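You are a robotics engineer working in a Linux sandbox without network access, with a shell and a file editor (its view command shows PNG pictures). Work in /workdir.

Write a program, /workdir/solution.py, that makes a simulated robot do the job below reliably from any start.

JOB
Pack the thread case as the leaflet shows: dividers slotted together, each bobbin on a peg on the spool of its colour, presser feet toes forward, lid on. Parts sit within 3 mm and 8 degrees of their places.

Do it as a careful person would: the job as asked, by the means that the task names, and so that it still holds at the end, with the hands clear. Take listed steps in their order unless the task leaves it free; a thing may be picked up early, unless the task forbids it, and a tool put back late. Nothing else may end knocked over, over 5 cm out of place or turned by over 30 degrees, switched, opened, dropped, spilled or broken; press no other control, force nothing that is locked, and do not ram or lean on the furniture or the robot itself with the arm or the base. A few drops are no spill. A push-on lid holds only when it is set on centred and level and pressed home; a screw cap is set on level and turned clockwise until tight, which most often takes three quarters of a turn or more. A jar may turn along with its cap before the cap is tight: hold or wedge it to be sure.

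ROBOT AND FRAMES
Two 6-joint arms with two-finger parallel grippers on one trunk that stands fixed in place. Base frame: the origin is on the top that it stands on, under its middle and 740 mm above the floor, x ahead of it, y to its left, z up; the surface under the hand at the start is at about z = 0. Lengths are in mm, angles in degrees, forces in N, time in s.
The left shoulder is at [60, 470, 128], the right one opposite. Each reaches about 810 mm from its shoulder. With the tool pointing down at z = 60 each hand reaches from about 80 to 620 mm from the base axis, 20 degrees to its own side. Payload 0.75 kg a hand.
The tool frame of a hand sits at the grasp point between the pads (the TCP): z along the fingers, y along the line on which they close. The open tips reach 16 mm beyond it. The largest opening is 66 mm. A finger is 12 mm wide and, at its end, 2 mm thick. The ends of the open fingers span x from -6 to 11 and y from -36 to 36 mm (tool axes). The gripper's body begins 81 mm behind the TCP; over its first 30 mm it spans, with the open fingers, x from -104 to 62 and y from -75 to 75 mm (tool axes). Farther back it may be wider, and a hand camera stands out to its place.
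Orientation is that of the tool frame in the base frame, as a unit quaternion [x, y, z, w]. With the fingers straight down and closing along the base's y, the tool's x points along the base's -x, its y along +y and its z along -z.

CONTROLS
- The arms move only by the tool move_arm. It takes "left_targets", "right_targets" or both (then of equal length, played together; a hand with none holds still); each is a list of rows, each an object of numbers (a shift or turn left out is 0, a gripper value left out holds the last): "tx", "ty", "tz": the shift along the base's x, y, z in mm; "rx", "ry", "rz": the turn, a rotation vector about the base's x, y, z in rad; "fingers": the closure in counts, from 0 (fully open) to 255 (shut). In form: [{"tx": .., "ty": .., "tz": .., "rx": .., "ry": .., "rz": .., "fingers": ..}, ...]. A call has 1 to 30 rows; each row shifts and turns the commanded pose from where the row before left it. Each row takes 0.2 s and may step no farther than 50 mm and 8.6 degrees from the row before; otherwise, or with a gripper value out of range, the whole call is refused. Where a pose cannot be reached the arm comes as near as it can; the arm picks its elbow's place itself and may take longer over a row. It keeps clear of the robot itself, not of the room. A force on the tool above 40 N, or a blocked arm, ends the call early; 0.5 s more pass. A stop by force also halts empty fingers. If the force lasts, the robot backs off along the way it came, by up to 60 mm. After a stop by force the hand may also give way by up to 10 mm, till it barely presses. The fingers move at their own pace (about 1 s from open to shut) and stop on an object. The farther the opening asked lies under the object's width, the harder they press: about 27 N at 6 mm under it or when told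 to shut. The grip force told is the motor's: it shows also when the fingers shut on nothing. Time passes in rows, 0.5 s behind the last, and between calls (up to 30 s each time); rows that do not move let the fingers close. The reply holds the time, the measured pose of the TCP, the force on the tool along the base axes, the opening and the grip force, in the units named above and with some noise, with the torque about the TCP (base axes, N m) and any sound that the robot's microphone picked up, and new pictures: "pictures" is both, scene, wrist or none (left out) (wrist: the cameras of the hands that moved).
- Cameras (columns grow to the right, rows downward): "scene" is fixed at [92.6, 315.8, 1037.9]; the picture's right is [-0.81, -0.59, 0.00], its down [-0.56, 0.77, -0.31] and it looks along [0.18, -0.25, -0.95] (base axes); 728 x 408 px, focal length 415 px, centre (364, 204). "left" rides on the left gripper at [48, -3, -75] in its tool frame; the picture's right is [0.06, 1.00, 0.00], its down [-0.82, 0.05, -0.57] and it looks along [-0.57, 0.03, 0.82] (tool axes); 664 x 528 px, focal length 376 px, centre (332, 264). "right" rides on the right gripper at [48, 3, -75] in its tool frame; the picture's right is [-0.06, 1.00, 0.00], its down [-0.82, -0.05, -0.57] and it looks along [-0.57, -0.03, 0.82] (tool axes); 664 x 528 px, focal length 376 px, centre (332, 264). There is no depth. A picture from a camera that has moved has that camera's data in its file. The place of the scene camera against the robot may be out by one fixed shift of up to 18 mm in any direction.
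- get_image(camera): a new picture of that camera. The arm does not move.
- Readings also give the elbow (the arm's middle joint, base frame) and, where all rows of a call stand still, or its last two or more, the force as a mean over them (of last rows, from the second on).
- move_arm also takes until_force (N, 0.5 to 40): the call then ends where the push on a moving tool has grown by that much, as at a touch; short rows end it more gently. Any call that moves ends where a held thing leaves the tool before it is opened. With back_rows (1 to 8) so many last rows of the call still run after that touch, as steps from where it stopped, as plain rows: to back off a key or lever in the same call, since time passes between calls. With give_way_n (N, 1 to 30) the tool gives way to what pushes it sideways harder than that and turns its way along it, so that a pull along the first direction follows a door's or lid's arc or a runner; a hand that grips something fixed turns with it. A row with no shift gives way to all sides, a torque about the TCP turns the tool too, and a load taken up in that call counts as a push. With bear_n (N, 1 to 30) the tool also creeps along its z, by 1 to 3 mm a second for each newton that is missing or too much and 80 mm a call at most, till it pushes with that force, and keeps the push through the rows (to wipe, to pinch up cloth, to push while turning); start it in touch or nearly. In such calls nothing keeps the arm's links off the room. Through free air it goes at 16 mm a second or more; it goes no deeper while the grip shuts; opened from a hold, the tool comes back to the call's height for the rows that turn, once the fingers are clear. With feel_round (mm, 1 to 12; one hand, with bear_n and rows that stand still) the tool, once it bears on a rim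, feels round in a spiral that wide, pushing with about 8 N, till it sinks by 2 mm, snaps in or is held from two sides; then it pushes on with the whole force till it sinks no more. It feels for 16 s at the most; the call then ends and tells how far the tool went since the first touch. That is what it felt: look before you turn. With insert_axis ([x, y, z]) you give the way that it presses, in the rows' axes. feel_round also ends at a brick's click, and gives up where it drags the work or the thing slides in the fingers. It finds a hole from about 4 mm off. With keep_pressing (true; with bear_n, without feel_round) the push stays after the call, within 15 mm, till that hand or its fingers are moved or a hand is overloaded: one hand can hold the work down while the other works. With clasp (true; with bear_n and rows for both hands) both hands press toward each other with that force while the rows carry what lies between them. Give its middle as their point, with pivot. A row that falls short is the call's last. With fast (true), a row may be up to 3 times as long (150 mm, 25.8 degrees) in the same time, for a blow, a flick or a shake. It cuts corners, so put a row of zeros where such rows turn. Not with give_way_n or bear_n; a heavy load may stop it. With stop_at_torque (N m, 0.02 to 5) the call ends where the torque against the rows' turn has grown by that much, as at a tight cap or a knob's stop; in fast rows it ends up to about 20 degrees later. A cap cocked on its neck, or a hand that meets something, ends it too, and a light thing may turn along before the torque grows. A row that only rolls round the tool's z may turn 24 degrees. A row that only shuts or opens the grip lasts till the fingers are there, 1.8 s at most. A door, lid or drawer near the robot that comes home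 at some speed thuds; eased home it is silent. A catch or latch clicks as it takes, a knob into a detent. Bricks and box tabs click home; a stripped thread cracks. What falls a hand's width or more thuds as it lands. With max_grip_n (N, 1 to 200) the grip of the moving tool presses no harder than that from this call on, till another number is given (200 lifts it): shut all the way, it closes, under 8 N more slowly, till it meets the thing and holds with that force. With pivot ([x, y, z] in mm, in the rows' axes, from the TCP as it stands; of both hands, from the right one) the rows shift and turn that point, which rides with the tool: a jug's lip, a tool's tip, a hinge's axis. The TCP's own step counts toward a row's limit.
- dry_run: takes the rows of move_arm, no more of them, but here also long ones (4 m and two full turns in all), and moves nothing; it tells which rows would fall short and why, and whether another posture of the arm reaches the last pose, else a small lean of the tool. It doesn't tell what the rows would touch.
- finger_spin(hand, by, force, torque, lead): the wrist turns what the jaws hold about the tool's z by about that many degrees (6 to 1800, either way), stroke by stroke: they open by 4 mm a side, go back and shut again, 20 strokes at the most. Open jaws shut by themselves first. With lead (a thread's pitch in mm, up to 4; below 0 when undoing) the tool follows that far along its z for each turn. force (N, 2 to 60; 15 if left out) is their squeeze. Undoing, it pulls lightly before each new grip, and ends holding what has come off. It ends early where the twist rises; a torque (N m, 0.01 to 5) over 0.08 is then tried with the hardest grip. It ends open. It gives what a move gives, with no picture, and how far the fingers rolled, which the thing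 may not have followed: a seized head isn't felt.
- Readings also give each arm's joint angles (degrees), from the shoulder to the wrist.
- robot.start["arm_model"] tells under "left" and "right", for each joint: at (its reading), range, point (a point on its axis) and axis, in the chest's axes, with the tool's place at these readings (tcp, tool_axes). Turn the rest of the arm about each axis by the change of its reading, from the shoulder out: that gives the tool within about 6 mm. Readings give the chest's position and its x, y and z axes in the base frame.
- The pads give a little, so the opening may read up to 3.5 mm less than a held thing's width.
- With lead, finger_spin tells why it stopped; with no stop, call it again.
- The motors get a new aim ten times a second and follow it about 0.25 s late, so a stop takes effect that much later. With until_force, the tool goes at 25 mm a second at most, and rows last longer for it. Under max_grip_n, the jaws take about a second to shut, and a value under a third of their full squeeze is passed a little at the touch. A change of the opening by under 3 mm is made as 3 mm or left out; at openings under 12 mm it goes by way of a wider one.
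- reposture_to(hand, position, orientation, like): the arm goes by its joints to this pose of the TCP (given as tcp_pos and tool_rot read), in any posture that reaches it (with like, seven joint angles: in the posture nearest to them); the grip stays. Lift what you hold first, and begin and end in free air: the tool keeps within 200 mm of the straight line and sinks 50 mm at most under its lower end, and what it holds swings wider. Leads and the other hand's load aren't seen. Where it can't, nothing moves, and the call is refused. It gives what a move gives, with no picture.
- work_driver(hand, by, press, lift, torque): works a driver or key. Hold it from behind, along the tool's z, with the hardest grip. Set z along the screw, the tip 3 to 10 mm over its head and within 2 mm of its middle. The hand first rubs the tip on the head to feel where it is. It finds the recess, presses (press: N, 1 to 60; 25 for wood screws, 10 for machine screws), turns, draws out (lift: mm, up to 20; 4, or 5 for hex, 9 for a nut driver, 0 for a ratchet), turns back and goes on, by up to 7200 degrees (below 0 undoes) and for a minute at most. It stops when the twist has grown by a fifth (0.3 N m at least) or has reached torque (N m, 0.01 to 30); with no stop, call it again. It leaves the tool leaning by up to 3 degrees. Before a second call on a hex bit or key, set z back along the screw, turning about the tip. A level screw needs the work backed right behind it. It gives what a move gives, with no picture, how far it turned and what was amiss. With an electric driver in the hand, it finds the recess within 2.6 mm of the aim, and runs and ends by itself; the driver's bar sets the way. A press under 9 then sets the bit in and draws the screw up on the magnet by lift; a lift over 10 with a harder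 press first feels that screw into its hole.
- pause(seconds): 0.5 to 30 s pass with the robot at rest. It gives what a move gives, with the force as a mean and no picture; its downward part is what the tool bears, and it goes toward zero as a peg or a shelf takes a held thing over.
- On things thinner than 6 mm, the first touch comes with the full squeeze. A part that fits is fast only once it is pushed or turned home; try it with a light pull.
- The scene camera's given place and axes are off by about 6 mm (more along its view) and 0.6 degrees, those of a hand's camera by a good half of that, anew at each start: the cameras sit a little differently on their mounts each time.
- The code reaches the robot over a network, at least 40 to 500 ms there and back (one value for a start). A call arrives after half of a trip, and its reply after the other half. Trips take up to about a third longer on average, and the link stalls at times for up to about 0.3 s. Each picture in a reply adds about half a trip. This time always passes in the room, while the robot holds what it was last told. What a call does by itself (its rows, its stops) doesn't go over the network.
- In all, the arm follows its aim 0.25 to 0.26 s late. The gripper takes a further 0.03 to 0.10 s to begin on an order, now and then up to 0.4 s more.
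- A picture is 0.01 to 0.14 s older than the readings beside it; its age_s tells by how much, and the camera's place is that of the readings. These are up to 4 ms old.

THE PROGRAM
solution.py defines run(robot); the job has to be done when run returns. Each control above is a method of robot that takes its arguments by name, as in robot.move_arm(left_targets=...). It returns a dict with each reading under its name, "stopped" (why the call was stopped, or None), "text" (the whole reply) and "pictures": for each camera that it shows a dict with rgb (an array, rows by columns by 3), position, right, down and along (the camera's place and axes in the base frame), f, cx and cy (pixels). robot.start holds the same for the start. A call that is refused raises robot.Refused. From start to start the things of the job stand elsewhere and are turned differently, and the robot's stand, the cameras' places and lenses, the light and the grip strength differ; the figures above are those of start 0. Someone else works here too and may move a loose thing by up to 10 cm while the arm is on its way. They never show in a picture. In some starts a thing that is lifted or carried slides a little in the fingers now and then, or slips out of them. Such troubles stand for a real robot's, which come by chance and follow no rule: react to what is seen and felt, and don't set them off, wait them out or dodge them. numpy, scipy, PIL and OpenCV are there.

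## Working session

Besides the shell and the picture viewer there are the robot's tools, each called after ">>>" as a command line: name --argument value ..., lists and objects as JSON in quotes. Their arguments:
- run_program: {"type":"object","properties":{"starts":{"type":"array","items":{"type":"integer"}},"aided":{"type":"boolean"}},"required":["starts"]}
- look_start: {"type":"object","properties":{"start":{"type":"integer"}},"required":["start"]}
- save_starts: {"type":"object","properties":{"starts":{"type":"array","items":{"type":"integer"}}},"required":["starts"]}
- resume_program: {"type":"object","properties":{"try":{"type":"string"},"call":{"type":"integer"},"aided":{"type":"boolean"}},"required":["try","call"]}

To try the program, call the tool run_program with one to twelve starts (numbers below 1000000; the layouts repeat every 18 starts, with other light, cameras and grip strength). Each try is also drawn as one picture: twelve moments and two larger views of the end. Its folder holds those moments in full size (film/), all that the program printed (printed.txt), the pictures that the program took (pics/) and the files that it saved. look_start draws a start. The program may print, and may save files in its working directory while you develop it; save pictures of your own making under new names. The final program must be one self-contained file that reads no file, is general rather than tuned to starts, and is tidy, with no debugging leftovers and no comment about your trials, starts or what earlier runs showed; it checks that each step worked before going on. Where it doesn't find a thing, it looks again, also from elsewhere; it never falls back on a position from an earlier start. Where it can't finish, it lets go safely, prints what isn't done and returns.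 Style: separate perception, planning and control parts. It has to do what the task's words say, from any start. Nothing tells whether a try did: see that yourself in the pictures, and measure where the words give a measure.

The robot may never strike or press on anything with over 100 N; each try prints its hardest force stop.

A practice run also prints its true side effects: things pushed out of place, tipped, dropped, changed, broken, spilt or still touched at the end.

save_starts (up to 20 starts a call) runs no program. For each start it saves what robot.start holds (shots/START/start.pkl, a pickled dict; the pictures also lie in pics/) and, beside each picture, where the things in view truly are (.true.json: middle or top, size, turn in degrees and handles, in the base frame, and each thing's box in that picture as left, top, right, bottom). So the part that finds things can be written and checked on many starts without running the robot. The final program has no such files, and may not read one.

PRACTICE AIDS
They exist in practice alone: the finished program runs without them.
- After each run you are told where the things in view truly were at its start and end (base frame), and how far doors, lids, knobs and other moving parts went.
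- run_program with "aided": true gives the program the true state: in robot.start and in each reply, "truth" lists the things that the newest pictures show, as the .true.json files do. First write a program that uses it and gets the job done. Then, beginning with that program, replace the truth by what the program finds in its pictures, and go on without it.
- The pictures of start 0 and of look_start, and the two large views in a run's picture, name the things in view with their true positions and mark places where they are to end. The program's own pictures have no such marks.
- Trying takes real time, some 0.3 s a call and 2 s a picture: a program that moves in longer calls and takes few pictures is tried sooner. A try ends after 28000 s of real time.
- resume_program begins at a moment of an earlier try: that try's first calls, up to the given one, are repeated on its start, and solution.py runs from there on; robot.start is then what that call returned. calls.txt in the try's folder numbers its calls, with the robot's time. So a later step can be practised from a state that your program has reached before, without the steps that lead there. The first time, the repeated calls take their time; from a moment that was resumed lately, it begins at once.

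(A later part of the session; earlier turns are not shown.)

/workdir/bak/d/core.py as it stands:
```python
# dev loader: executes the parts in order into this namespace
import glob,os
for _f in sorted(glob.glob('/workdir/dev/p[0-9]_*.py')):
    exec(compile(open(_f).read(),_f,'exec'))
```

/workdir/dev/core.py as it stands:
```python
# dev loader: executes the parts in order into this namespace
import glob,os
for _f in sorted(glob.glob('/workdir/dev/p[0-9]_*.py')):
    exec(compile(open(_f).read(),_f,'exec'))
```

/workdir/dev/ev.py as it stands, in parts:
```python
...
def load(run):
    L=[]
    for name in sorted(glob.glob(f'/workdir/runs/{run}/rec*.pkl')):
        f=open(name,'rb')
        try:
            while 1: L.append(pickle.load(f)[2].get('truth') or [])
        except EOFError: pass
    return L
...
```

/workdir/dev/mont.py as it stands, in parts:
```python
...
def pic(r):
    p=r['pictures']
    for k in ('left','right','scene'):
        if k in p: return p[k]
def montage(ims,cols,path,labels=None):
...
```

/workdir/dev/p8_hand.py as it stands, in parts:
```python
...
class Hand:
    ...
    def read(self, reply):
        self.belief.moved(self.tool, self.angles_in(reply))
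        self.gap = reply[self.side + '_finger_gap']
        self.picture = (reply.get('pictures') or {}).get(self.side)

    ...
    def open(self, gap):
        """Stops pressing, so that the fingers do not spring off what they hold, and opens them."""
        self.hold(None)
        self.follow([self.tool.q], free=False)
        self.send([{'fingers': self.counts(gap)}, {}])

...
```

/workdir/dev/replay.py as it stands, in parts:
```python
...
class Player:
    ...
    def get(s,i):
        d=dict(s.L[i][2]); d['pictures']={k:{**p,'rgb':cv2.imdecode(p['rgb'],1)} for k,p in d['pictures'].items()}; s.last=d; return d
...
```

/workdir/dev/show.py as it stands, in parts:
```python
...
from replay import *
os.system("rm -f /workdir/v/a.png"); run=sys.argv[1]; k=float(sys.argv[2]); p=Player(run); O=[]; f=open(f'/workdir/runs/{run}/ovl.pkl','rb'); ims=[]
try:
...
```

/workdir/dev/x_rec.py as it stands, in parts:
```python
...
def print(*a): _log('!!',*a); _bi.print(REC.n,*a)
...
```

View /workdir/v/a.png

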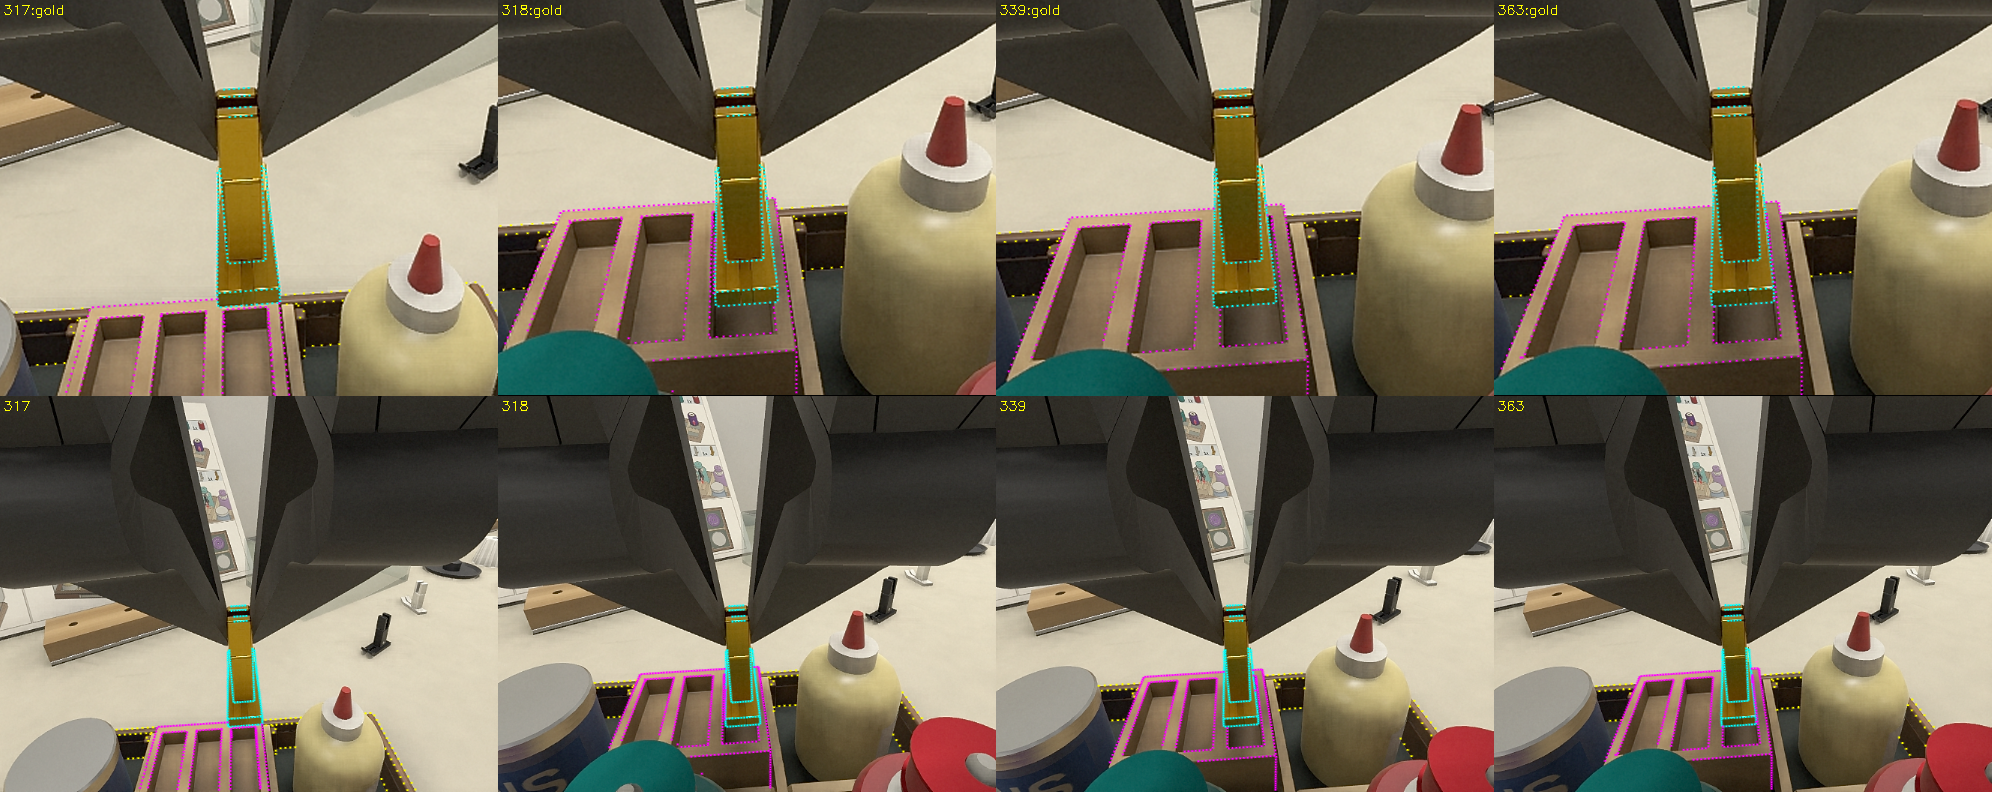

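```bash
cd /workdir/dev && cat > pk.py <<'EOF'
# pk.py RUN : per part: calls taken, failed pecks, touch-downs
import sys,re,glob
for f in sorted(glob.glob(f'/workdir/runs/{sys.argv[1]}*/log.txt')):
    T=open(f).read(); B=re.split(r'\n(?=\d+ BRING)',T)[1:]; out=[]
    for b in B:
        L=b.splitlines(); w=L[0].split(); nm=w[2][0]+w[3][:2] if w[3]!='clock' else w[2]
        out.append('%s%d%s'%(nm,int(L[-1].split()[0])-int(w[0]),'/p%d'%b.count('peck failed') if 'peck failed' in b else ''))
    print(f.split('/')[-2].split('start')[1],*out)
EOF
python pk.py 020; ./lg 020_start70 406 417 | cut -c1-150; ./lg 020_start54 303 310 | cut -c1-150;  ./lg 020_start54 325 333 | cut -c1-150; ./lg 020_start71 374 380 | cut -c1-150
```

```text
54 ldi17 sdi19 sdi16 rsp15 tsp27 psp19 peg18 peg17 peg17 rbo17 tbo22/p1 pbo18 fbl22 obo22 pti17 gfo27/p1 wfo17 bfo26/p2 pti19 lid38
57 ldi134
62 ldi22 sdi17 sdi18 rsp14 tsp32 psp21 peg30 peg19 peg20 rbo17 tbo16 pbo20 fbl24
64 ldi19 sdi18 sdi20 rsp23 tsp22 psp16 peg19 peg16 peg21 rbo19 tbo29 pbo17 fbl18 obo16 pti15 gfo65/p12 wfo16 bfo19 lid19
66 ldi21 sdi184
67 ldi16 sdi24 sdi20 rsp14 tsp23 psp15 peg17 peg19 peg15 rbo18 tbo16 pbo23 fbl18 obo16 pti27 gfo15 wfo20/p1 bfo23 lid43
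68 ldi17 sdi19 sdi17 rsp17 tsp27 psp18 peg35 peg15 peg18 rbo17 tbo17 pbo16 fbl20 obo20 pti19 gfo61
70 ldi18 sdi19 sdi16 rsp35 tsp14 psp47 peg24/p1 peg21 peg15 rbo15 tbo17 pbo66 fbl20 obo41 pti19 gfo41
71 ldi19 sdi21 sdi17 rsp21 tsp17 psp18 peg18/p1 peg16 peg21 rbo15 tbo18 pbo16 fbl38 obo20 pti22 gfo17 wfo18 bfo50/p2 lid76
408 m case .26 .41 w4 [-.2 -.4 .6 0 0 0]
408 m pin tin .63 .57 w40 [.2 .8 .4 -.3 0 0]
408 put off [.3 -.4 .1 .3 0]
408 PICK gold foot right cost 1.6 [283.4 -326.5 0] grip [0 5.4 27.0] 1 lean 23 to foot block
409 m gold foot False .23 -.26 w40 
409 !! the gold foot is not where it was
410 g miss [.5 .1 -1.1] F [.3 .5 -5.1]
411 find gold foot 1 .90 [(.9, 284, -324, 0)]
412 find gold foot 1 .95 [(.95, 284, -325, 0)]
412 PICK gold foot right cost 1.6 [283.4 -325.4 0] grip [0 5.4 27.0] 1 lean 23 to foot block
413 m gold foot False .21 -.30 w40 
413 !! the gold foot is not where it was
414 g miss [.2 .4 -.6] F [.7 .4 -5.1]
415 find gold foot 1 .88 [(.88, 284, -324, 0)]
416 find gold foot 1 .93 [(.93, 283, -325, 0)]
416 PICK gold foot right cost 1.6 [283.4 -325.8 0] grip [0 5.4 27.0] 1 lean 23 to foot block
417 m gold foot False .19 -.28 w40 
417 !! the gold foot is not where it was
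304 m case .26 .16 w2 [0 .7 1.0 .2 .1 .1]
304 m pin tin .73 .45 w40 [-.3 .3 -.3 -.1 0 0]
304 put off [-.2 -.7 -.1 .1 0]
304 PICK gold foot right cost 5.5 [463.5 -77.9 1.2] grip [0 5.4 27.0] 1 lean 23 to foot block
305 m gold foot .25 04 w40 [0 0 -.5 0 -.3 1.0]
306 m gold foot False .22 05 w40 
306 !! the gold foot is not where it was
309 g miss [.5 -.2 -1.4] F [-.9 .2 -4.9]
310 find gold foot 1 .52 [(.52, 463, -80, 0), (.33, 464, -73, 119), (.31, 464, -77, 101)]
325 m gold foot .27 .31 w12 [.1 .1 -.1 .2 .2 .2]
325 m case .31 .38 w1 [-.2 -.8 -.4 0 -.1 0]
325 m foot block .39 .42 w5 [-.2 .2 -.1 0 -.1 -.1]
325 true-est [.1 .5 -.8]
325 opening +14
329 m case .45 .36 w3 [.2 .2 .3 .1 0 -.1]
329 m foot block .31 .59 w28 [0 0 -.1 0 0 .1]
329 m gold foot False .14 00 w40 
329 !! the gold foot is not where it was
330 find gold foot 1 .63 [(.63, 331, 61, 0), (.63, 331, 61, 0), (.62, 331, 61, 0)]
331 find gold foot 1 .81 [(.81, 330, 60, 0)]
331 PICK white foot right cost .9 [189.6 -177.5 .3] grip [0 5.4 20.0] 1 lean 15 to foot block
332 m white foot .48 .89 w40 [-.1 -.4 .2 0 -.1 -.7]
333 m white foot .42 .72 w34 [.1 0 -.2 .1 -.2 0]
376 m case .49 .32 w0 [.8 -.4 .4 -.1 -.1 -.1]
376 m foot block .27 .39 w6 [.4 -.2 -.2 0 0 0]
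376 m black foot False .16 07 w32 
376 !! the black foot is not where it was
377 find black foot 1 .62 [(.62, 324, -29, 119), (.53, 325, 77, 0), (.53, 325, -31, 101)]
378 find black foot 1 00 [(.39, 326, -56, 0), (.35, 323, -30, 119), (.35, 323, -30, 119)]
378 find black foot 1 .65 [(.65, 324, -28, 119), (.65, 324, -28, 119), (.42, 227, -76, 0)]
379 find black foot 1 00 [(.3, 323, -28, 119), (.3, 323, -28, 119), (.26, 326, -44, 101)]
379 find black foot 1 .69 [(.69, 324, -27, 119), (.69, 324, -27, 119), (.42, 227, -76, 0)]
380 find black foot 1 00 [(.3, 323, -28, 119), (.3, 323, -28, 119)]
```

```bash
cd /workdir/dev && cat p5_search.py
```

```text
# ============================================================================
# Perception: finding a shape by its colours
# ============================================================================

PLAIN = tone_of(TABLE)
AREA = (-40, 740), (-620, 640)
BALANCE_GRID = 12
SPOKES = np.array([(0, 0, 0), (0.7, 0, 0), (-0.7, 0, 0), (0, 0.7, 0), (0, -0.7, 0)])


def likeness(seen, expected):
    """Near 1 where a log colour can be the expected surface in some light, near 0 where it cannot."""
    off, tint = seen - expected, expected - expected.mean(-1, keepdims=True)
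    light, rich = off.mean(-1), np.linalg.norm(tint, axis=-1)
    along = (off * tint).sum(-1) / (rich + 1e-6)
    across = np.maximum((off ** 2).sum(-1) - 3 * light ** 2 - along ** 2, 0)
    dim = np.maximum(PLAIN.mean() - expected.mean(-1), 0)
    misfit = ((light / (0.25 + 0.15 * dim + 0.15 * rich)) ** 2 + (along / (0.04 + 0.05 * dim + 0.3 * rich)) ** 2
              + across / (0.03 + 0.05 * dim + 0.12 * rich) ** 2)
    return 1 / (1 + misfit / 4) ** 2


def balance(view, bodies, up, pixels):
    """Takes out exposure, colour cast and uneven light, going by the most common difference from the model."""
    _, normal, colour = cast_all(bodies, view.rays(pixels))
    off = tone_of(view.read(view.rgb, pixels)) - shaded(colour, normal, up)
    trust, cast = (colour.mean(1) / 150) ** 2, np.zeros(3)
    for width in (0.4, 0.3, 0.2, 0.15, 0.12, 0.1):
        weight = trust * np.exp(-((off - cast) ** 2).sum(1) / (2 * width ** 2))
        cast = weight @ off / (weight.sum() + 1)
    off -= cast
    weight = ~normal.any(1) * np.exp(-(off.mean(1) / 0.25) ** 2 - (off.std(1) / 0.04) ** 2)
    field = np.zeros((*view.free[::BALANCE_GRID, ::BALANCE_GRID].shape, 4), np.float32)
    field[tuple((pixels[:, ::-1] / BALANCE_GRID).astype(int).T)] = weight[:, None] * np.c_[off, np.ones(len(off))]
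    field = cv2.GaussianBlur(field, (0, 0), 3.5)
    field = cv2.resize(field[..., :3] / (field[..., 3:] + 0.05), view.free.shape[::-1])
    view.rgb = view.rgb * np.exp(-1.09 * (cast + field)).astype(np.float32)


class Stencil:
    """How a group of bodies (shape, pose in the group) should look: points on and around it, with their colours."""

    def __init__(self, view, group, t, up, others=(), count=350):
        bodies = [(shape, t @ local) for shape, local in group]
        corners = view.project(np.vstack([apply(at, shape.hull) for shape, at in bodies]))
        low, high = np.clip(corners.min(0), -200, 900), np.clip(corners.max(0), -200, 900)
        step = max(np.sqrt(np.prod(high - low) / count), 0.9)
        grid = np.stack(np.meshgrid(*(np.arange(a - 3 * step, b + 3 * step, step) for a, b in zip(low, high))), -1)
        rays = view.rays(grid.reshape(-1, 2))
        depth, normal, colour = cast_all(bodies, rays)
        away, nearest = ndimage.distance_transform_edt(np.isinf(depth).reshape(grid.shape[:2]), return_indices=True)
        away, nearest = away.ravel(), np.ravel_multi_index(np.maximum(nearest, 0), grid.shape[:2]).ravel()
        behind, facing, backdrop = cast_all(others, rays)
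        keep = ((away == 0) | ((away * step > 1.3) & (away < 3))) & (behind > depth[nearest] - 1)
        self.view, self.inside = view, away[keep] == 0
        self.points = apply(inverse(t), rays[keep] * depth[nearest[keep], None])
        self.tones = shaded(colour, normal, up)[nearest[keep]]
        self.backdrop = shaded(backdrop, facing, up)[keep]
        _, which, counts = np.unique(colour[nearest[keep]].sum(1), return_inverse=True, return_counts=True)
        self.contrast = 1 - likeness(self.tones, self.backdrop)
        self.weight = (0.1 + self.contrast) / np.sqrt(counts[which] + 10)
        self.size = step * np.sqrt((away == 0).sum())
        self.open = self.inside.sum() / max((away == 0).sum(), 1)
        self.near = np.linalg.norm(t[:3, 3]) < 300
        self.pale = 1 - self.contrast[self.inside].sum() / max(self.inside.sum(), 1)
        index, n = np.where(keep, np.cumsum(keep) - 1, -1).reshape(grid.shape[:2]), 1 + (step < 1.5)
        pairs = np.c_[[index[n:].ravel(), index[:-n].ravel()], [index[:, n:].ravel(), index[:, :-n].ravel()]]
        self.pairs = pairs[:, pairs.min(0) >= 0]
        self.breaks = np.linalg.norm(np.subtract(*normal[keep][self.pairs]), axis=1) > 0.7

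    def figure(self, tones, shown):
        """How much more the light changes between neighbouring points across an edge than between others."""
        light, both = tones.mean(2), shown[:, self.pairs[0]] & shown[:, self.pairs[1]]
        change = (light[:, self.pairs[0]] - light[:, self.pairs[1]]) ** 2
        change /= change + 0.07 ** 2
        across, along = ((change * which).sum(1) / (which.sum(1) + 3) for which in (both & self.breaks, both & ~self.breaks))
        return across - along

    def shadow(self, tones, shown):
        """How much the gripper's shadow dims the surroundings."""
        dimming = (tones - self.backdrop).mean(2)
        trust = likeness(tones - np.clip(dimming, -0.5, 0)[..., None], self.backdrop) * np.exp(2 * (self.backdrop - PLAIN).mean(1))
        trust *= shown & ~self.inside
        return np.clip((trust * dimming).sum(1) / (trust.sum(1) + 3), -0.6, 0)

    def scores(self, poses):
        """For each pose in the camera: the match (1 at best, 0 or less for none), and how much the view counts."""
        if self.inside.sum() < 4:
            return np.zeros((2, len(poses)))
        seen = self.points @ poses[:, :3, :3].transpose(0, 2, 1) + poses[:, None, :3, 3]
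        tones, shown = self.view.tones(seen), self.view.shows(seen)
        if self.near:
            tones = tones - self.shadow(tones, shown)[:, None, None]
        alike, plain = likeness(tones, self.tones), likeness(tones, self.backdrop)
        inner, outer = shown * self.weight * self.inside, shown * self.weight * ~self.inside
        match = (inner * (alike - np.maximum(plain, 0.15))).sum(1) / (inner @ np.minimum(self.contrast, 0.85) + 1e-3)
        spill = (outer * np.maximum(alike - plain, 0)).sum(1) / (outer @ self.contrast + 1e-3)
        share = self.open * (shown & self.inside).sum(1) / self.inside.sum()
        match -= 1.2 * spill
        if self.pale > 0.35:
            match = 0.5 * match + self.figure(tones, shown)
        return np.array([match, share ** 2 * min(self.size, 40)])


def favour(view, shape, old, new, up, others):
    """Compares two poses of a body where their outlines differ: from -1 if the colours speak for the old, to 1 for the new.

    Gives None if they look the same.
    """
    corners = view.project(np.vstack([apply(t, shape.hull) for t in (old, new)]))
    low, high = np.maximum(corners.min(0), 0), np.minimum(corners.max(0), view.free.shape[::-1])
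    step = max(np.sqrt(abs(np.prod(high - low)) / 20000), 1.2)
    grid = np.stack(np.meshgrid(*(np.arange(a, max(a, b) + step, step) for a, b in zip(low, high))), -1)
    rays = view.rays(grid.reshape(-1, 2))
    casts = [cast_all([(shape, t)], rays) for t in (old, new)]
    masks = [np.isfinite(depth).reshape(grid.shape[:2]) for depth, _, _ in casts]
    votes = []
    for (depth, normal, colour), own, other, sign in zip(casts, masks, masks[::-1], (-1, 1)):
        only = (own & ~ndimage.binary_dilation(other)).ravel() & view.shows(100 * rays)
        if only.any():
            behind, facing, backdrop = cast_all(others, rays[only])
            tones = view.tones(rays[only])
            vote = likeness(tones, shaded(colour, normal, up)[only]) - np.maximum(likeness(tones, shaded(backdrop, facing, up)), 0.25)
            votes += list(sign * vote[behind > depth[only] - 1])
    return np.mean(votes) if len(votes) >= 12 else None


def uncovered(view, bodies):
    """The free part of a view in which none of the bodies (shape, pose in the camera) shows."""
    covered = np.zeros_like(view.free)
    for shape, t in bodies:
        for solid in shape.solids:
            seen = apply(t, solid)
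            if (seen[:, 2] > 20).sum() > 2:
                cv2.fillConvexPoly(covered, cv2.convexHull(view.project(seen[seen[:, 2] > 20]).astype(np.int32)), 1)
    return view.free * (1 - cv2.dilate(covered, np.ones((9, 9), np.uint8)))


def spots(views, mark, count, allowed, solid, clear):
    """Where on the table (x, y) the colours of a shape gather or something breaks the plain, the strongest places first.

    Solid bodies hide what is behind them; clear ones only add their edges.
    """
    radius = np.linalg.norm(np.ptp(mark.hull[:, :2], axis=0)) / 2
    cell, height = max(3.0, radius / 10), 0.75 * mark.middle[2] + 0.25 * mark.height
    grid = np.stack(np.meshgrid(np.arange(*AREA[0], cell), np.arange(*AREA[1], cell), height), -1)[:, :, 0]
    colours = tone_of(0.9 * np.unique(mark.colours, axis=0))
    total, looks = np.zeros(grid.shape[:2]), np.full(grid.shape[:2], 0.3)
    for view, table in views:
        seen = apply(table, grid)
        pixels = view.project(seen)
        open_, bare = (view.read(uncovered(view, [(shape, table @ t) for shape, t in bodies]), pixels) for bodies in (solid, clear))
        shown = (open_ > 0) & (seen[..., 2] > 20)
        tones, busy = view.tones(seen)[shown], (bare * view.read(view.busy, pixels))[shown]
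        best = np.max([likeness(tones, tone) for tone in colours], 0)
        total[shown] += np.maximum(best - likeness(tones, PLAIN), 0) + best * busy
        looks += shown
    strength = total / looks * allowed(grid)
    strength = ndimage.gaussian_filter(strength, radius / cell / 2.5)
    around = [np.roll(strength, np.round(1.5 * radius / cell * np.array([np.cos(a), np.sin(a)])).astype(int), (0, 1))
              for a in np.arange(8) * np.pi / 4]
    peaks = (strength == ndimage.maximum_filter(strength, int(radius / cell) | 1)) & (strength > 0.01)
    strength = strength - np.sort(around, 0)[-3:].mean(0)
    return grid[peaks][np.argsort(-strength[peaks])[:count], :2]


class Match:
    """How well a group of bodies fits the colours at a pose on the table, how much that counts, and in which views."""

    def __init__(self, score, weight, t, views):
        self.score, self.weight, self.pose, self.views = score, weight, t, views


def slide(view, table, group, start, reach, yaws, others):
    """The best match of a group in a view, shifted from a pose on the table and turned near one of the yaws."""
    radius = max(np.linalg.norm(apply(local, shape.hull)[:, :2], axis=1).max() for shape, local in group)
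    others = [(shape, table @ t) for shape, t in others]

    def refine(t, rounds, count, among):
        stencil = Stencil(view, group, table @ t, table[:3, 2], among, count)
        for span, ticks, turn in rounds:
            poses = t @ planar_steps(span, ticks, turn)
            match, weight = stencil.scores(table @ poses)
            best = np.argmax((match + 0.2) * (weight / (weight.max() + 1e-6)) ** 0.25)
            t = poses[best]
        return Match(match[best], weight[best], t, [(view, table)])

    if not reach:
        return refine(start, [(1.5, 5, 0)], 900, others)
    fine = np.clip(radius / 6, 2.5, 14)
    turn = 0 if len(group) == 1 and group[0][0].round and tilt_of(group[0][1]) < 1 else 7
    coarse = [(reach, int(reach / fine) * 2 + 3, 0), (fine / 2, 3, turn)]
    found = sorted((refine(start @ standing(0, 0, 0, yaw), coarse, 80 + 2 * radius, ()) for yaw in yaws), key=lambda m: -m.score)
    found = [refine(match.pose, [(fine / share, 3, turn * 2 / share) for share in (2, 3, 5)], 400, ()) for match in found[:3]]
    return max((refine(match.pose, [(fine / 8, 3, turn / 4)], 400, others) for match in found), key=lambda m: m.score)


@functools.lru_cache(200)
def planar_steps(span, ticks, turn):
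    shifts = np.linspace(-span, span, ticks)
    return np.array([standing(x, y, 0, yaw) for yaw in np.unique([-turn, 0, turn]) for x in shifts for y in shifts])


def sight(views, group, start, reach, yaws, others):
    """Slides a group in the views that show the place best. Gives their common match, with the pose in the best one."""
    shape, local = group[0]
    middle = apply(start @ local, shape.middle)

    def worth(view, table):
        seen = apply(table, middle + (shape.radius + 5) * SPOKES)
        blocked = cast_all([(other, table @ t) for other, t in others], seen / seen[:, 2:])[0] < seen[:, 2] - 25
        return (view.shows(seen) & ~blocked).mean() ** 3 * view.f / np.linalg.norm(seen[0])

    worths = [worth(*view) for view in views]
    views = [views[i] for i in np.argsort(worths)[::-1][:4] if worths[i] > 0.02]
    if not views:
        return Match(-1, 0, start, [])
    found = [slide(*views[0], group, start, reach, yaws, others)]
    if found[0].score > 0 or found[0].weight < 3:
        found += [slide(*view, group, found[0].pose, min(reach, 3), [0], others) for view in views[1:]]
    weight = sum(match.weight for match in found)
    return Match(sum(match.score * match.weight for match in found) / (weight + 3), weight, found[0].pose, views)


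def outline_match(match, shape, rest, others):
    """How well a shape's edges fit the best views of a colour match."""
    scores = []
    for view, table in match.views[:2]:
        among = [(other, table @ t) for other, t in others]
        spread = carry_step(inverse(rest)) * (2.5, 2.5, 0.5, 0.5, 0.5, 4)
        fit = fit_edges(view, lambda t: visible_edges(view, shape, t, among, table[:3, 2]), table @ match.pose @ rest, spread @ spread.T)
        scores.append(fit.match * fit.count / (fit.count + 8) if fit else 0)
    return np.mean(scores)
```

```bash
cd /workdir/dev && cat > multi.py <<'EOF'
# multi.py scale RUN/n:name ... : zooms from several runs, raw above overlay
import sys,subprocess,numpy as np,pickle,cv2
from replay import *
k=float(sys.argv[1]); ims=[]; C={}
for a in sys.argv[2:]:
    run,rest=a.split('/'); n,name=rest.split(':'); n=int(n); run=run.replace('_','_start')
    if run not in C:
        O=[]; f=open(f'/workdir/runs/{run}/ovl.pkl','rb')
        try:
            while 1: O.append(pickle.load(f))
        except EOFError: pass
        C[run]=Player(run),O
    p,O=C[run]; im=pic(p.get(n))['rgb']; o=[o for o in O if o[0]==n and name in o[1]][0]; h=o[3]; c=(h.min(0)+h.max(0))/2; r=np.ptp(h,axis=0).max()*.75; kk=k/(2*r)
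    im=cv2.warpAffine(im,np.array([[kk,0,-(c[0]-r)*kk],[0,kk,-(c[1]-r)*kk]],float),(int(k),int(k)),flags=cv2.INTER_CUBIC); b=im.copy()
    for q in (o[2]-c+r)*kk: cv2.circle(b,(int(q[0]*16),int(q[1]*16)),8,(0,255,255),-1,cv2.LINE_AA,4)
    ims.append(np.ascontiguousarray(np.vstack([im[::-1,::-1],b[::-1,::-1]])))
montage(ims,min(len(ims),int(2000/k)),'/workdir/v/a.png',sys.argv[2:])
EOF
python multi.py 280 020_70/409:gold 020_54/305:gold 020_54/306:gold 020_54/329:gold 020_71/376:black 020_68/314:gold 020_64/312:gold
```

```text
(no output)
```

View /workdir/v/a.png

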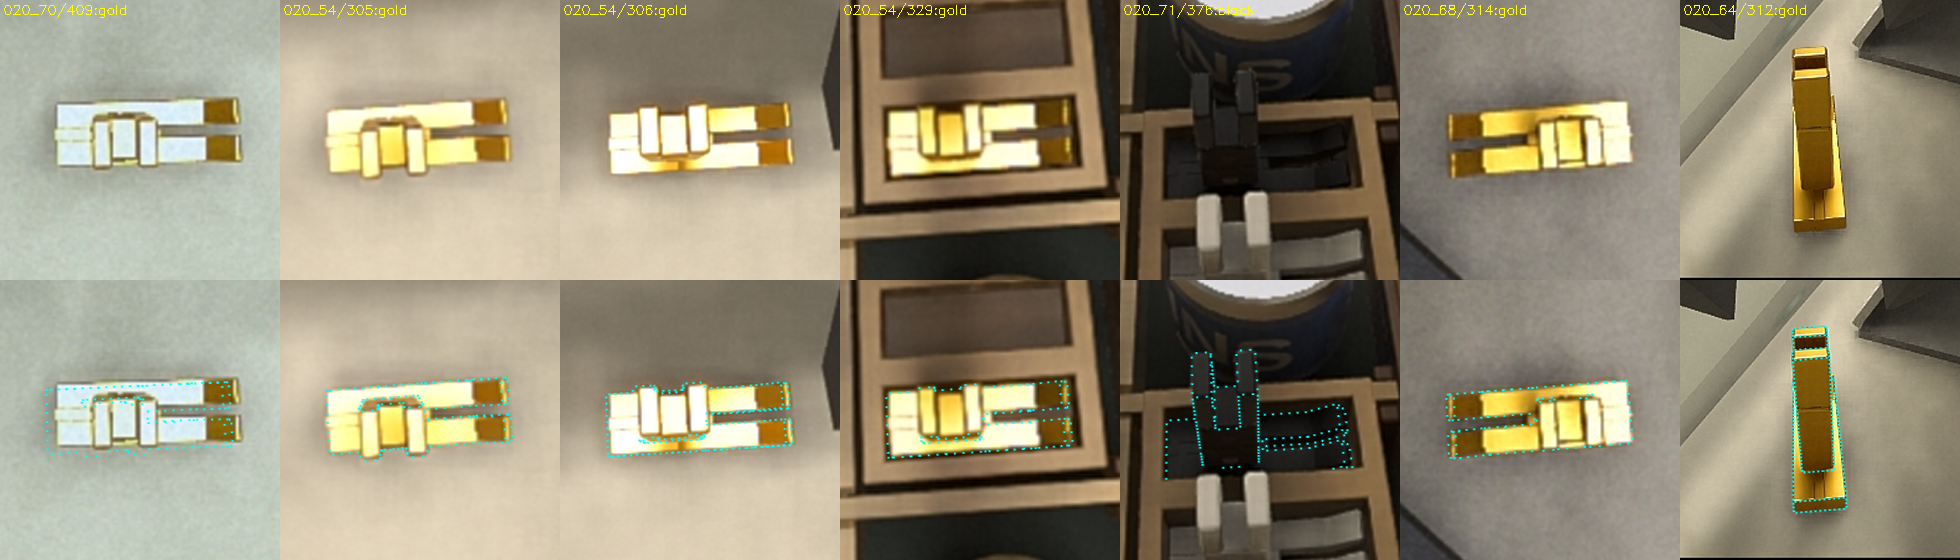

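```bash
cd /workdir/dev && ./lg 020_start71 404 479 "true-est|divider" | cut -c1-120 | awk '/g miss/{c++; if(c%2==0&&c>8)next} {print}' | head -75
```

```text
405 m lid .55 .84 w7 [1.8 0 -.9 .1 -.2 -.5]
406 m lid .62 .85 w5 [.7 -.1 .3 0 0 .1]
408 settle 1 [.5 -.1 .5]
410 g miss [-.1 .1 1.0] F [.6 1.6 -7.0]
410 picked gap 15.8 [.4 0 -.4 0 -.1 0]
411 m lid .56 .12 w4 [.4 .2 .4 .1 -.1 -.1]
411 m case .36 .16 w0 [.1 -2.3 1.8 -.2 -.2 0]
412 m lid .53 .33 w4 [.1 0 0 0 0 0]
412 m case .30 02 w0 [.5 .3 .3 -.1 -.1 0]
413 settle 0 [.5 -.3 .6] [.2 -.5 .1]
414 g miss [.3 .7 -.6] F [.2 2.2 3.3]
415 g miss [.3 .6 2.2] F [6.8 15.2 -.3]
416 g miss [.6 1.4 20.0] F [-2.5 -2.9 21.1]
417 g miss [.8 1.9 2.9] F [-6.4 -15.9 -.9]
418 m lid .47 .35 w4 [-.5 .2 -.2 .1 .4 0]
418 m case .27 03 w0 [.2 -.5 .2 -.1 0 0]
418 opening +14
422 m case .33 .20 w1 [-.5 -.5 .6 -.1 0 0]
422 m lid .55 .38 w7 [.7 -.1 -1.0 .1 0 0]
422 put off [2.5 -.1 -.4 .1 0]
422 PICK lid left cost .1 [269.0 19.1 22.3] grip [0 0 83.0] 1 lean 0 to case
424 m case .36 .25 w2 [.9 0 1.6 0 0 -.1]
424 m lid .61 .53 w8 [1.0 .1 -.8 -.1 -.4 0]
425 m case .25 .29 w1 [.3 -.1 -.8 0 -.1 0]
425 m lid .55 .41 w5 [.6 .1 .1 0 -.3 0]
427 settle 1 [.5 -.6 .9]
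429 g miss [-.5 .3 -1.6] F [0 -1.2 -9.1]
429 picked gap 15.8 [1.8 0 -.8 0 -.1 0]
430 m lid .44 .15 w4 [1.3 .4 .4 .3 -.1 0]
430 m case .34 .26 w1 [.6 .2 -.3 0 -.1 0]
431 m lid .51 .36 w4 [.1 -.1 .2 -.1 0 0]
431 m case .35 .18 w1 [0 -.2 .1 0 0 0]
435 settle 3 [.3 .6 -1.5] [.1 .4 -1.6]
436 g miss [.1 1.2 .7] F [1.4 -4.2 3.7]
437 g miss [.1 1.3 3.7] F [-2.4 6.4 1.0]
438 g miss [.8 2.6 19.0] F [-1.3 1.7 20.6]
440 m lid .50 .18 w4 [1.3 .1 .6 .1 -.5 0]
440 m case .25 07 w1 [-.1 -.5 -.1 0 0 -.1]
441 g miss [-.1 -1.0 .6] F [0 -.5 -8.8]
441 !! the lid does not go home
443 m lid False .50 .42 w4 SHIFT .40/103>.50/105 
444 m lid .50 .39 w4 SHIFT .38/103>.50/106 [-6.7 .1 .1 .1 .5 -.1]
445 m lid .53 .41 w4 [0 0 0 0 0 0]
446 m lid .61 .48 w4 [0 0 0 0 0 0]
449 settle 2 [.2 .1 -.6] [-.6 .1 -.4]
451 m lid .56 .43 w4 [.6 .5 .1 .3 -.5 0]
451 opening +14
455 m lid .65 .73 w8 [-.3 .3 -.2 .1 -.1 0]
455 put off [-.1 .3 -.1 .1 0]
455 PICK lid left cost .1 [69.7 190.1 .4] grip [0 0 83.0] 1 lean 0 to case
456 m lid .63 .66 w8 [0 -.4 0 0 0 0]
457 m lid .66 .65 w5 [0 0 .6 0 0 0]
458 settle 0 [-.1 -.1 .3]
460 g miss [.5 .2 -1.9] F [-.2 -.4 -8.8]
460 picked gap 15.8 [.3 0 0 0 -.1 0]
461 m lid .57 06 w4 [-.6 -.4 .5 -.3 .5 0]
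461 m case .34 .30 w1 [-1.0 .6 .4 0 .1 0]
462 m lid .58 .36 w4 [-.1 .2 -.2 .1 .1 0]
462 m case .33 .10 w1 [-.1 -.4 -.2 0 -.1 0]
465 settle 2 [-.2 0 1.5] [.1 .1 .6]
467 g miss [-.4 -1.0 3.1] F [.8 -3.5 5.9]
469 g miss [-.4 -1.7 2.3] F [-4.8 10.5 -2.2]
471 g miss [-1.2 -1.2 1.7] F [5.0 -12.2 8.8]
473 g miss [-1.2 -.1 2.2] F [-4.8 10.5 -3.4]
474 m lid .58 .27 w4 [1.5 .1 .6 .1 -1.0 .1]
474 m case .24 04 w1 [1.4 .6 0 0 -.1 0]
474 opening +14
478 m case .36 .20 w1 [.4 -.1 .6 0 -.1 0]
478 m lid .66 .47 w8 [-.5 .1 -.8 0 -.3 0]
478 put off [-1.4 .6 -.4 .2 0]
479 !! The thread case is packed.
479 !! pics 179 cpu 568 real 3109 MB 282
```

```bash
cd /workdir/dev && ./lg 020_start67 360 380 "true-est|divider" | cut -c1-120; echo; ./lg 020_start54 399 416 "true-est|divider" | cut -c1-120
```

```text
361 m case .44 .40 w1 [.9 -.2 -.3 -.1 .1 .1]
361 m red spool .25 .51 w9 [0 .1 0 -.1 0 -.1]
361 m teal spool .24 .48 w25 SHIFT .23/257>.24/266 [1.3 0 0 0 0 0]
361 m purple spool .36 .52 w16 [0 .1 -.2 0 0 0]
361 m peg .67 04 w2 [-.3 0 -.3 0 -.1 -.6]
361 m peg None 00 09 w0 
361 m peg False 00 .36 w2 
361 m red bobbin .32 .27 w39 [.1 .1 .3 .1 .1 .1]
361 m teal bobbin .41 .27 w38 [-.2 .1 -.1 0 0 0]
361 m purple bobbin .46 .50 w36 [.1 .1 .1 0 .1 0]
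361 m foot block .29 .50 w10 [-.2 .2 0 0 0 0]
361 m oil bottle .44 .64 w40 [.1 -.3 -.1 -.1 .1 0]
361 m pin tin .66 09 w25 [.1 0 -.2 0 0 0]
361 m gold foot .30 .31 w25 [-.1 0 0 0 0 -.1]
361 m white foot .49 .18 w15 [0 -.1 0 0 0 0]
361 m black foot .39 .19 w12 [-.1 0 -.1 0 0 0]
361 INSPECT ldi[.3 -.2] sdi[.4 -.5] sdi[-.2 -.2] rsp[.3 -.1] tsp[1.3 .2] psp[.4 -.7] ppe[1.3 -.3] ppe[.4 .1] ppe[.2 -.2]
361 BRING lid clock 861.0 cpu 344 real 2064
361 PICK lid right cost 10.2 [522.4 -277.4 1.6] grip [0 0 83.0] 1 lean 45 to case
364 m lid .64 .96 w35 [-1.2 -1.0 -2.0 -.2 .1 -.1]
365 m lid .76 .65 w12 [-.4 .1 -.1 -.1 0 0]
366 settle 0 [-.1 .2 1.1]
368 g miss [-1.3 -2.1 -2.7] F [0 -.2 -10.6]
368 picked gap 15.6 [0 0 -1.1 0 -.1 0]
368 !! the lid does not sit in the fingers as it should
370 g miss [-1.8 -.7 -3.5] F [.4 1.4 -10.2]
370 !! the lid does not sit in the fingers as it should
372 m lid .75 .52 w5 [.3 -.3 .5 -.2 -.2 -.4]
373 m lid .77 .64 w5 [0 0 0 0 0 0]
375 settle 1 [.6 -.7 .3] [0 .2 .1]
376 g miss [.8 .9 3.0] F [-.4 .7 5.3]
377 m lid .76 .62 w5 [-.5 0 0 0 .3 .1]
377 opening +14

400 g miss [-.6 .3 -2.1] F [.4 .4 -8.8]
400 picked gap 15.7 [.2 0 -.7 0 .1 0]
402 m lid .59 .11 w5 [-.1 -.3 .4 -.2 -.1 .1]
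402 m case .30 .15 w4 [-2.0 .8 2.6 .3 .4 .2]
403 m lid .61 .24 w5 [0 0 0 0 0 0]
403 m case .43 .11 w2 [-.8 .4 .9 .1 .1 0]
407 settle 3 [-.1 -.8 -.1] [-.1 -.8 .4]
408 g miss [-.3 .2 .2] F [1.3 3.1 2.0]
409 g miss [0 .8 2.6] F [7.5 10.6 5.8]
410 g miss [.1 1.0 20.0] F [-.3 -3.8 18.0]
411 g miss [.1 1.2 3.4] F [-8.7 -13.1 -3.8]
412 m lid False .63 .29 w5 SHIFT .68/71>.63/89 
412 m case .34 01 w2 [-1.3 .3 .5 0 .1 0]
413 g miss [0 0 -1.6] F [.1 .5 -9.6]
413 !! the lid does not go home
415 m lid False .55 .22 w5 SHIFT .58/71>.55/87 
415 m case .30 .20 w4 [.4 -.1 .4 0 0 0]
416 m lid .68 .36 w5 [1.2 -.3 -.1 -.2 -.8 0]
```

```bash
cd /workdir/dev && python show.py 020_start71 0.75 406 412 422 425 430 440 444 474
```

```text
(no output)
```

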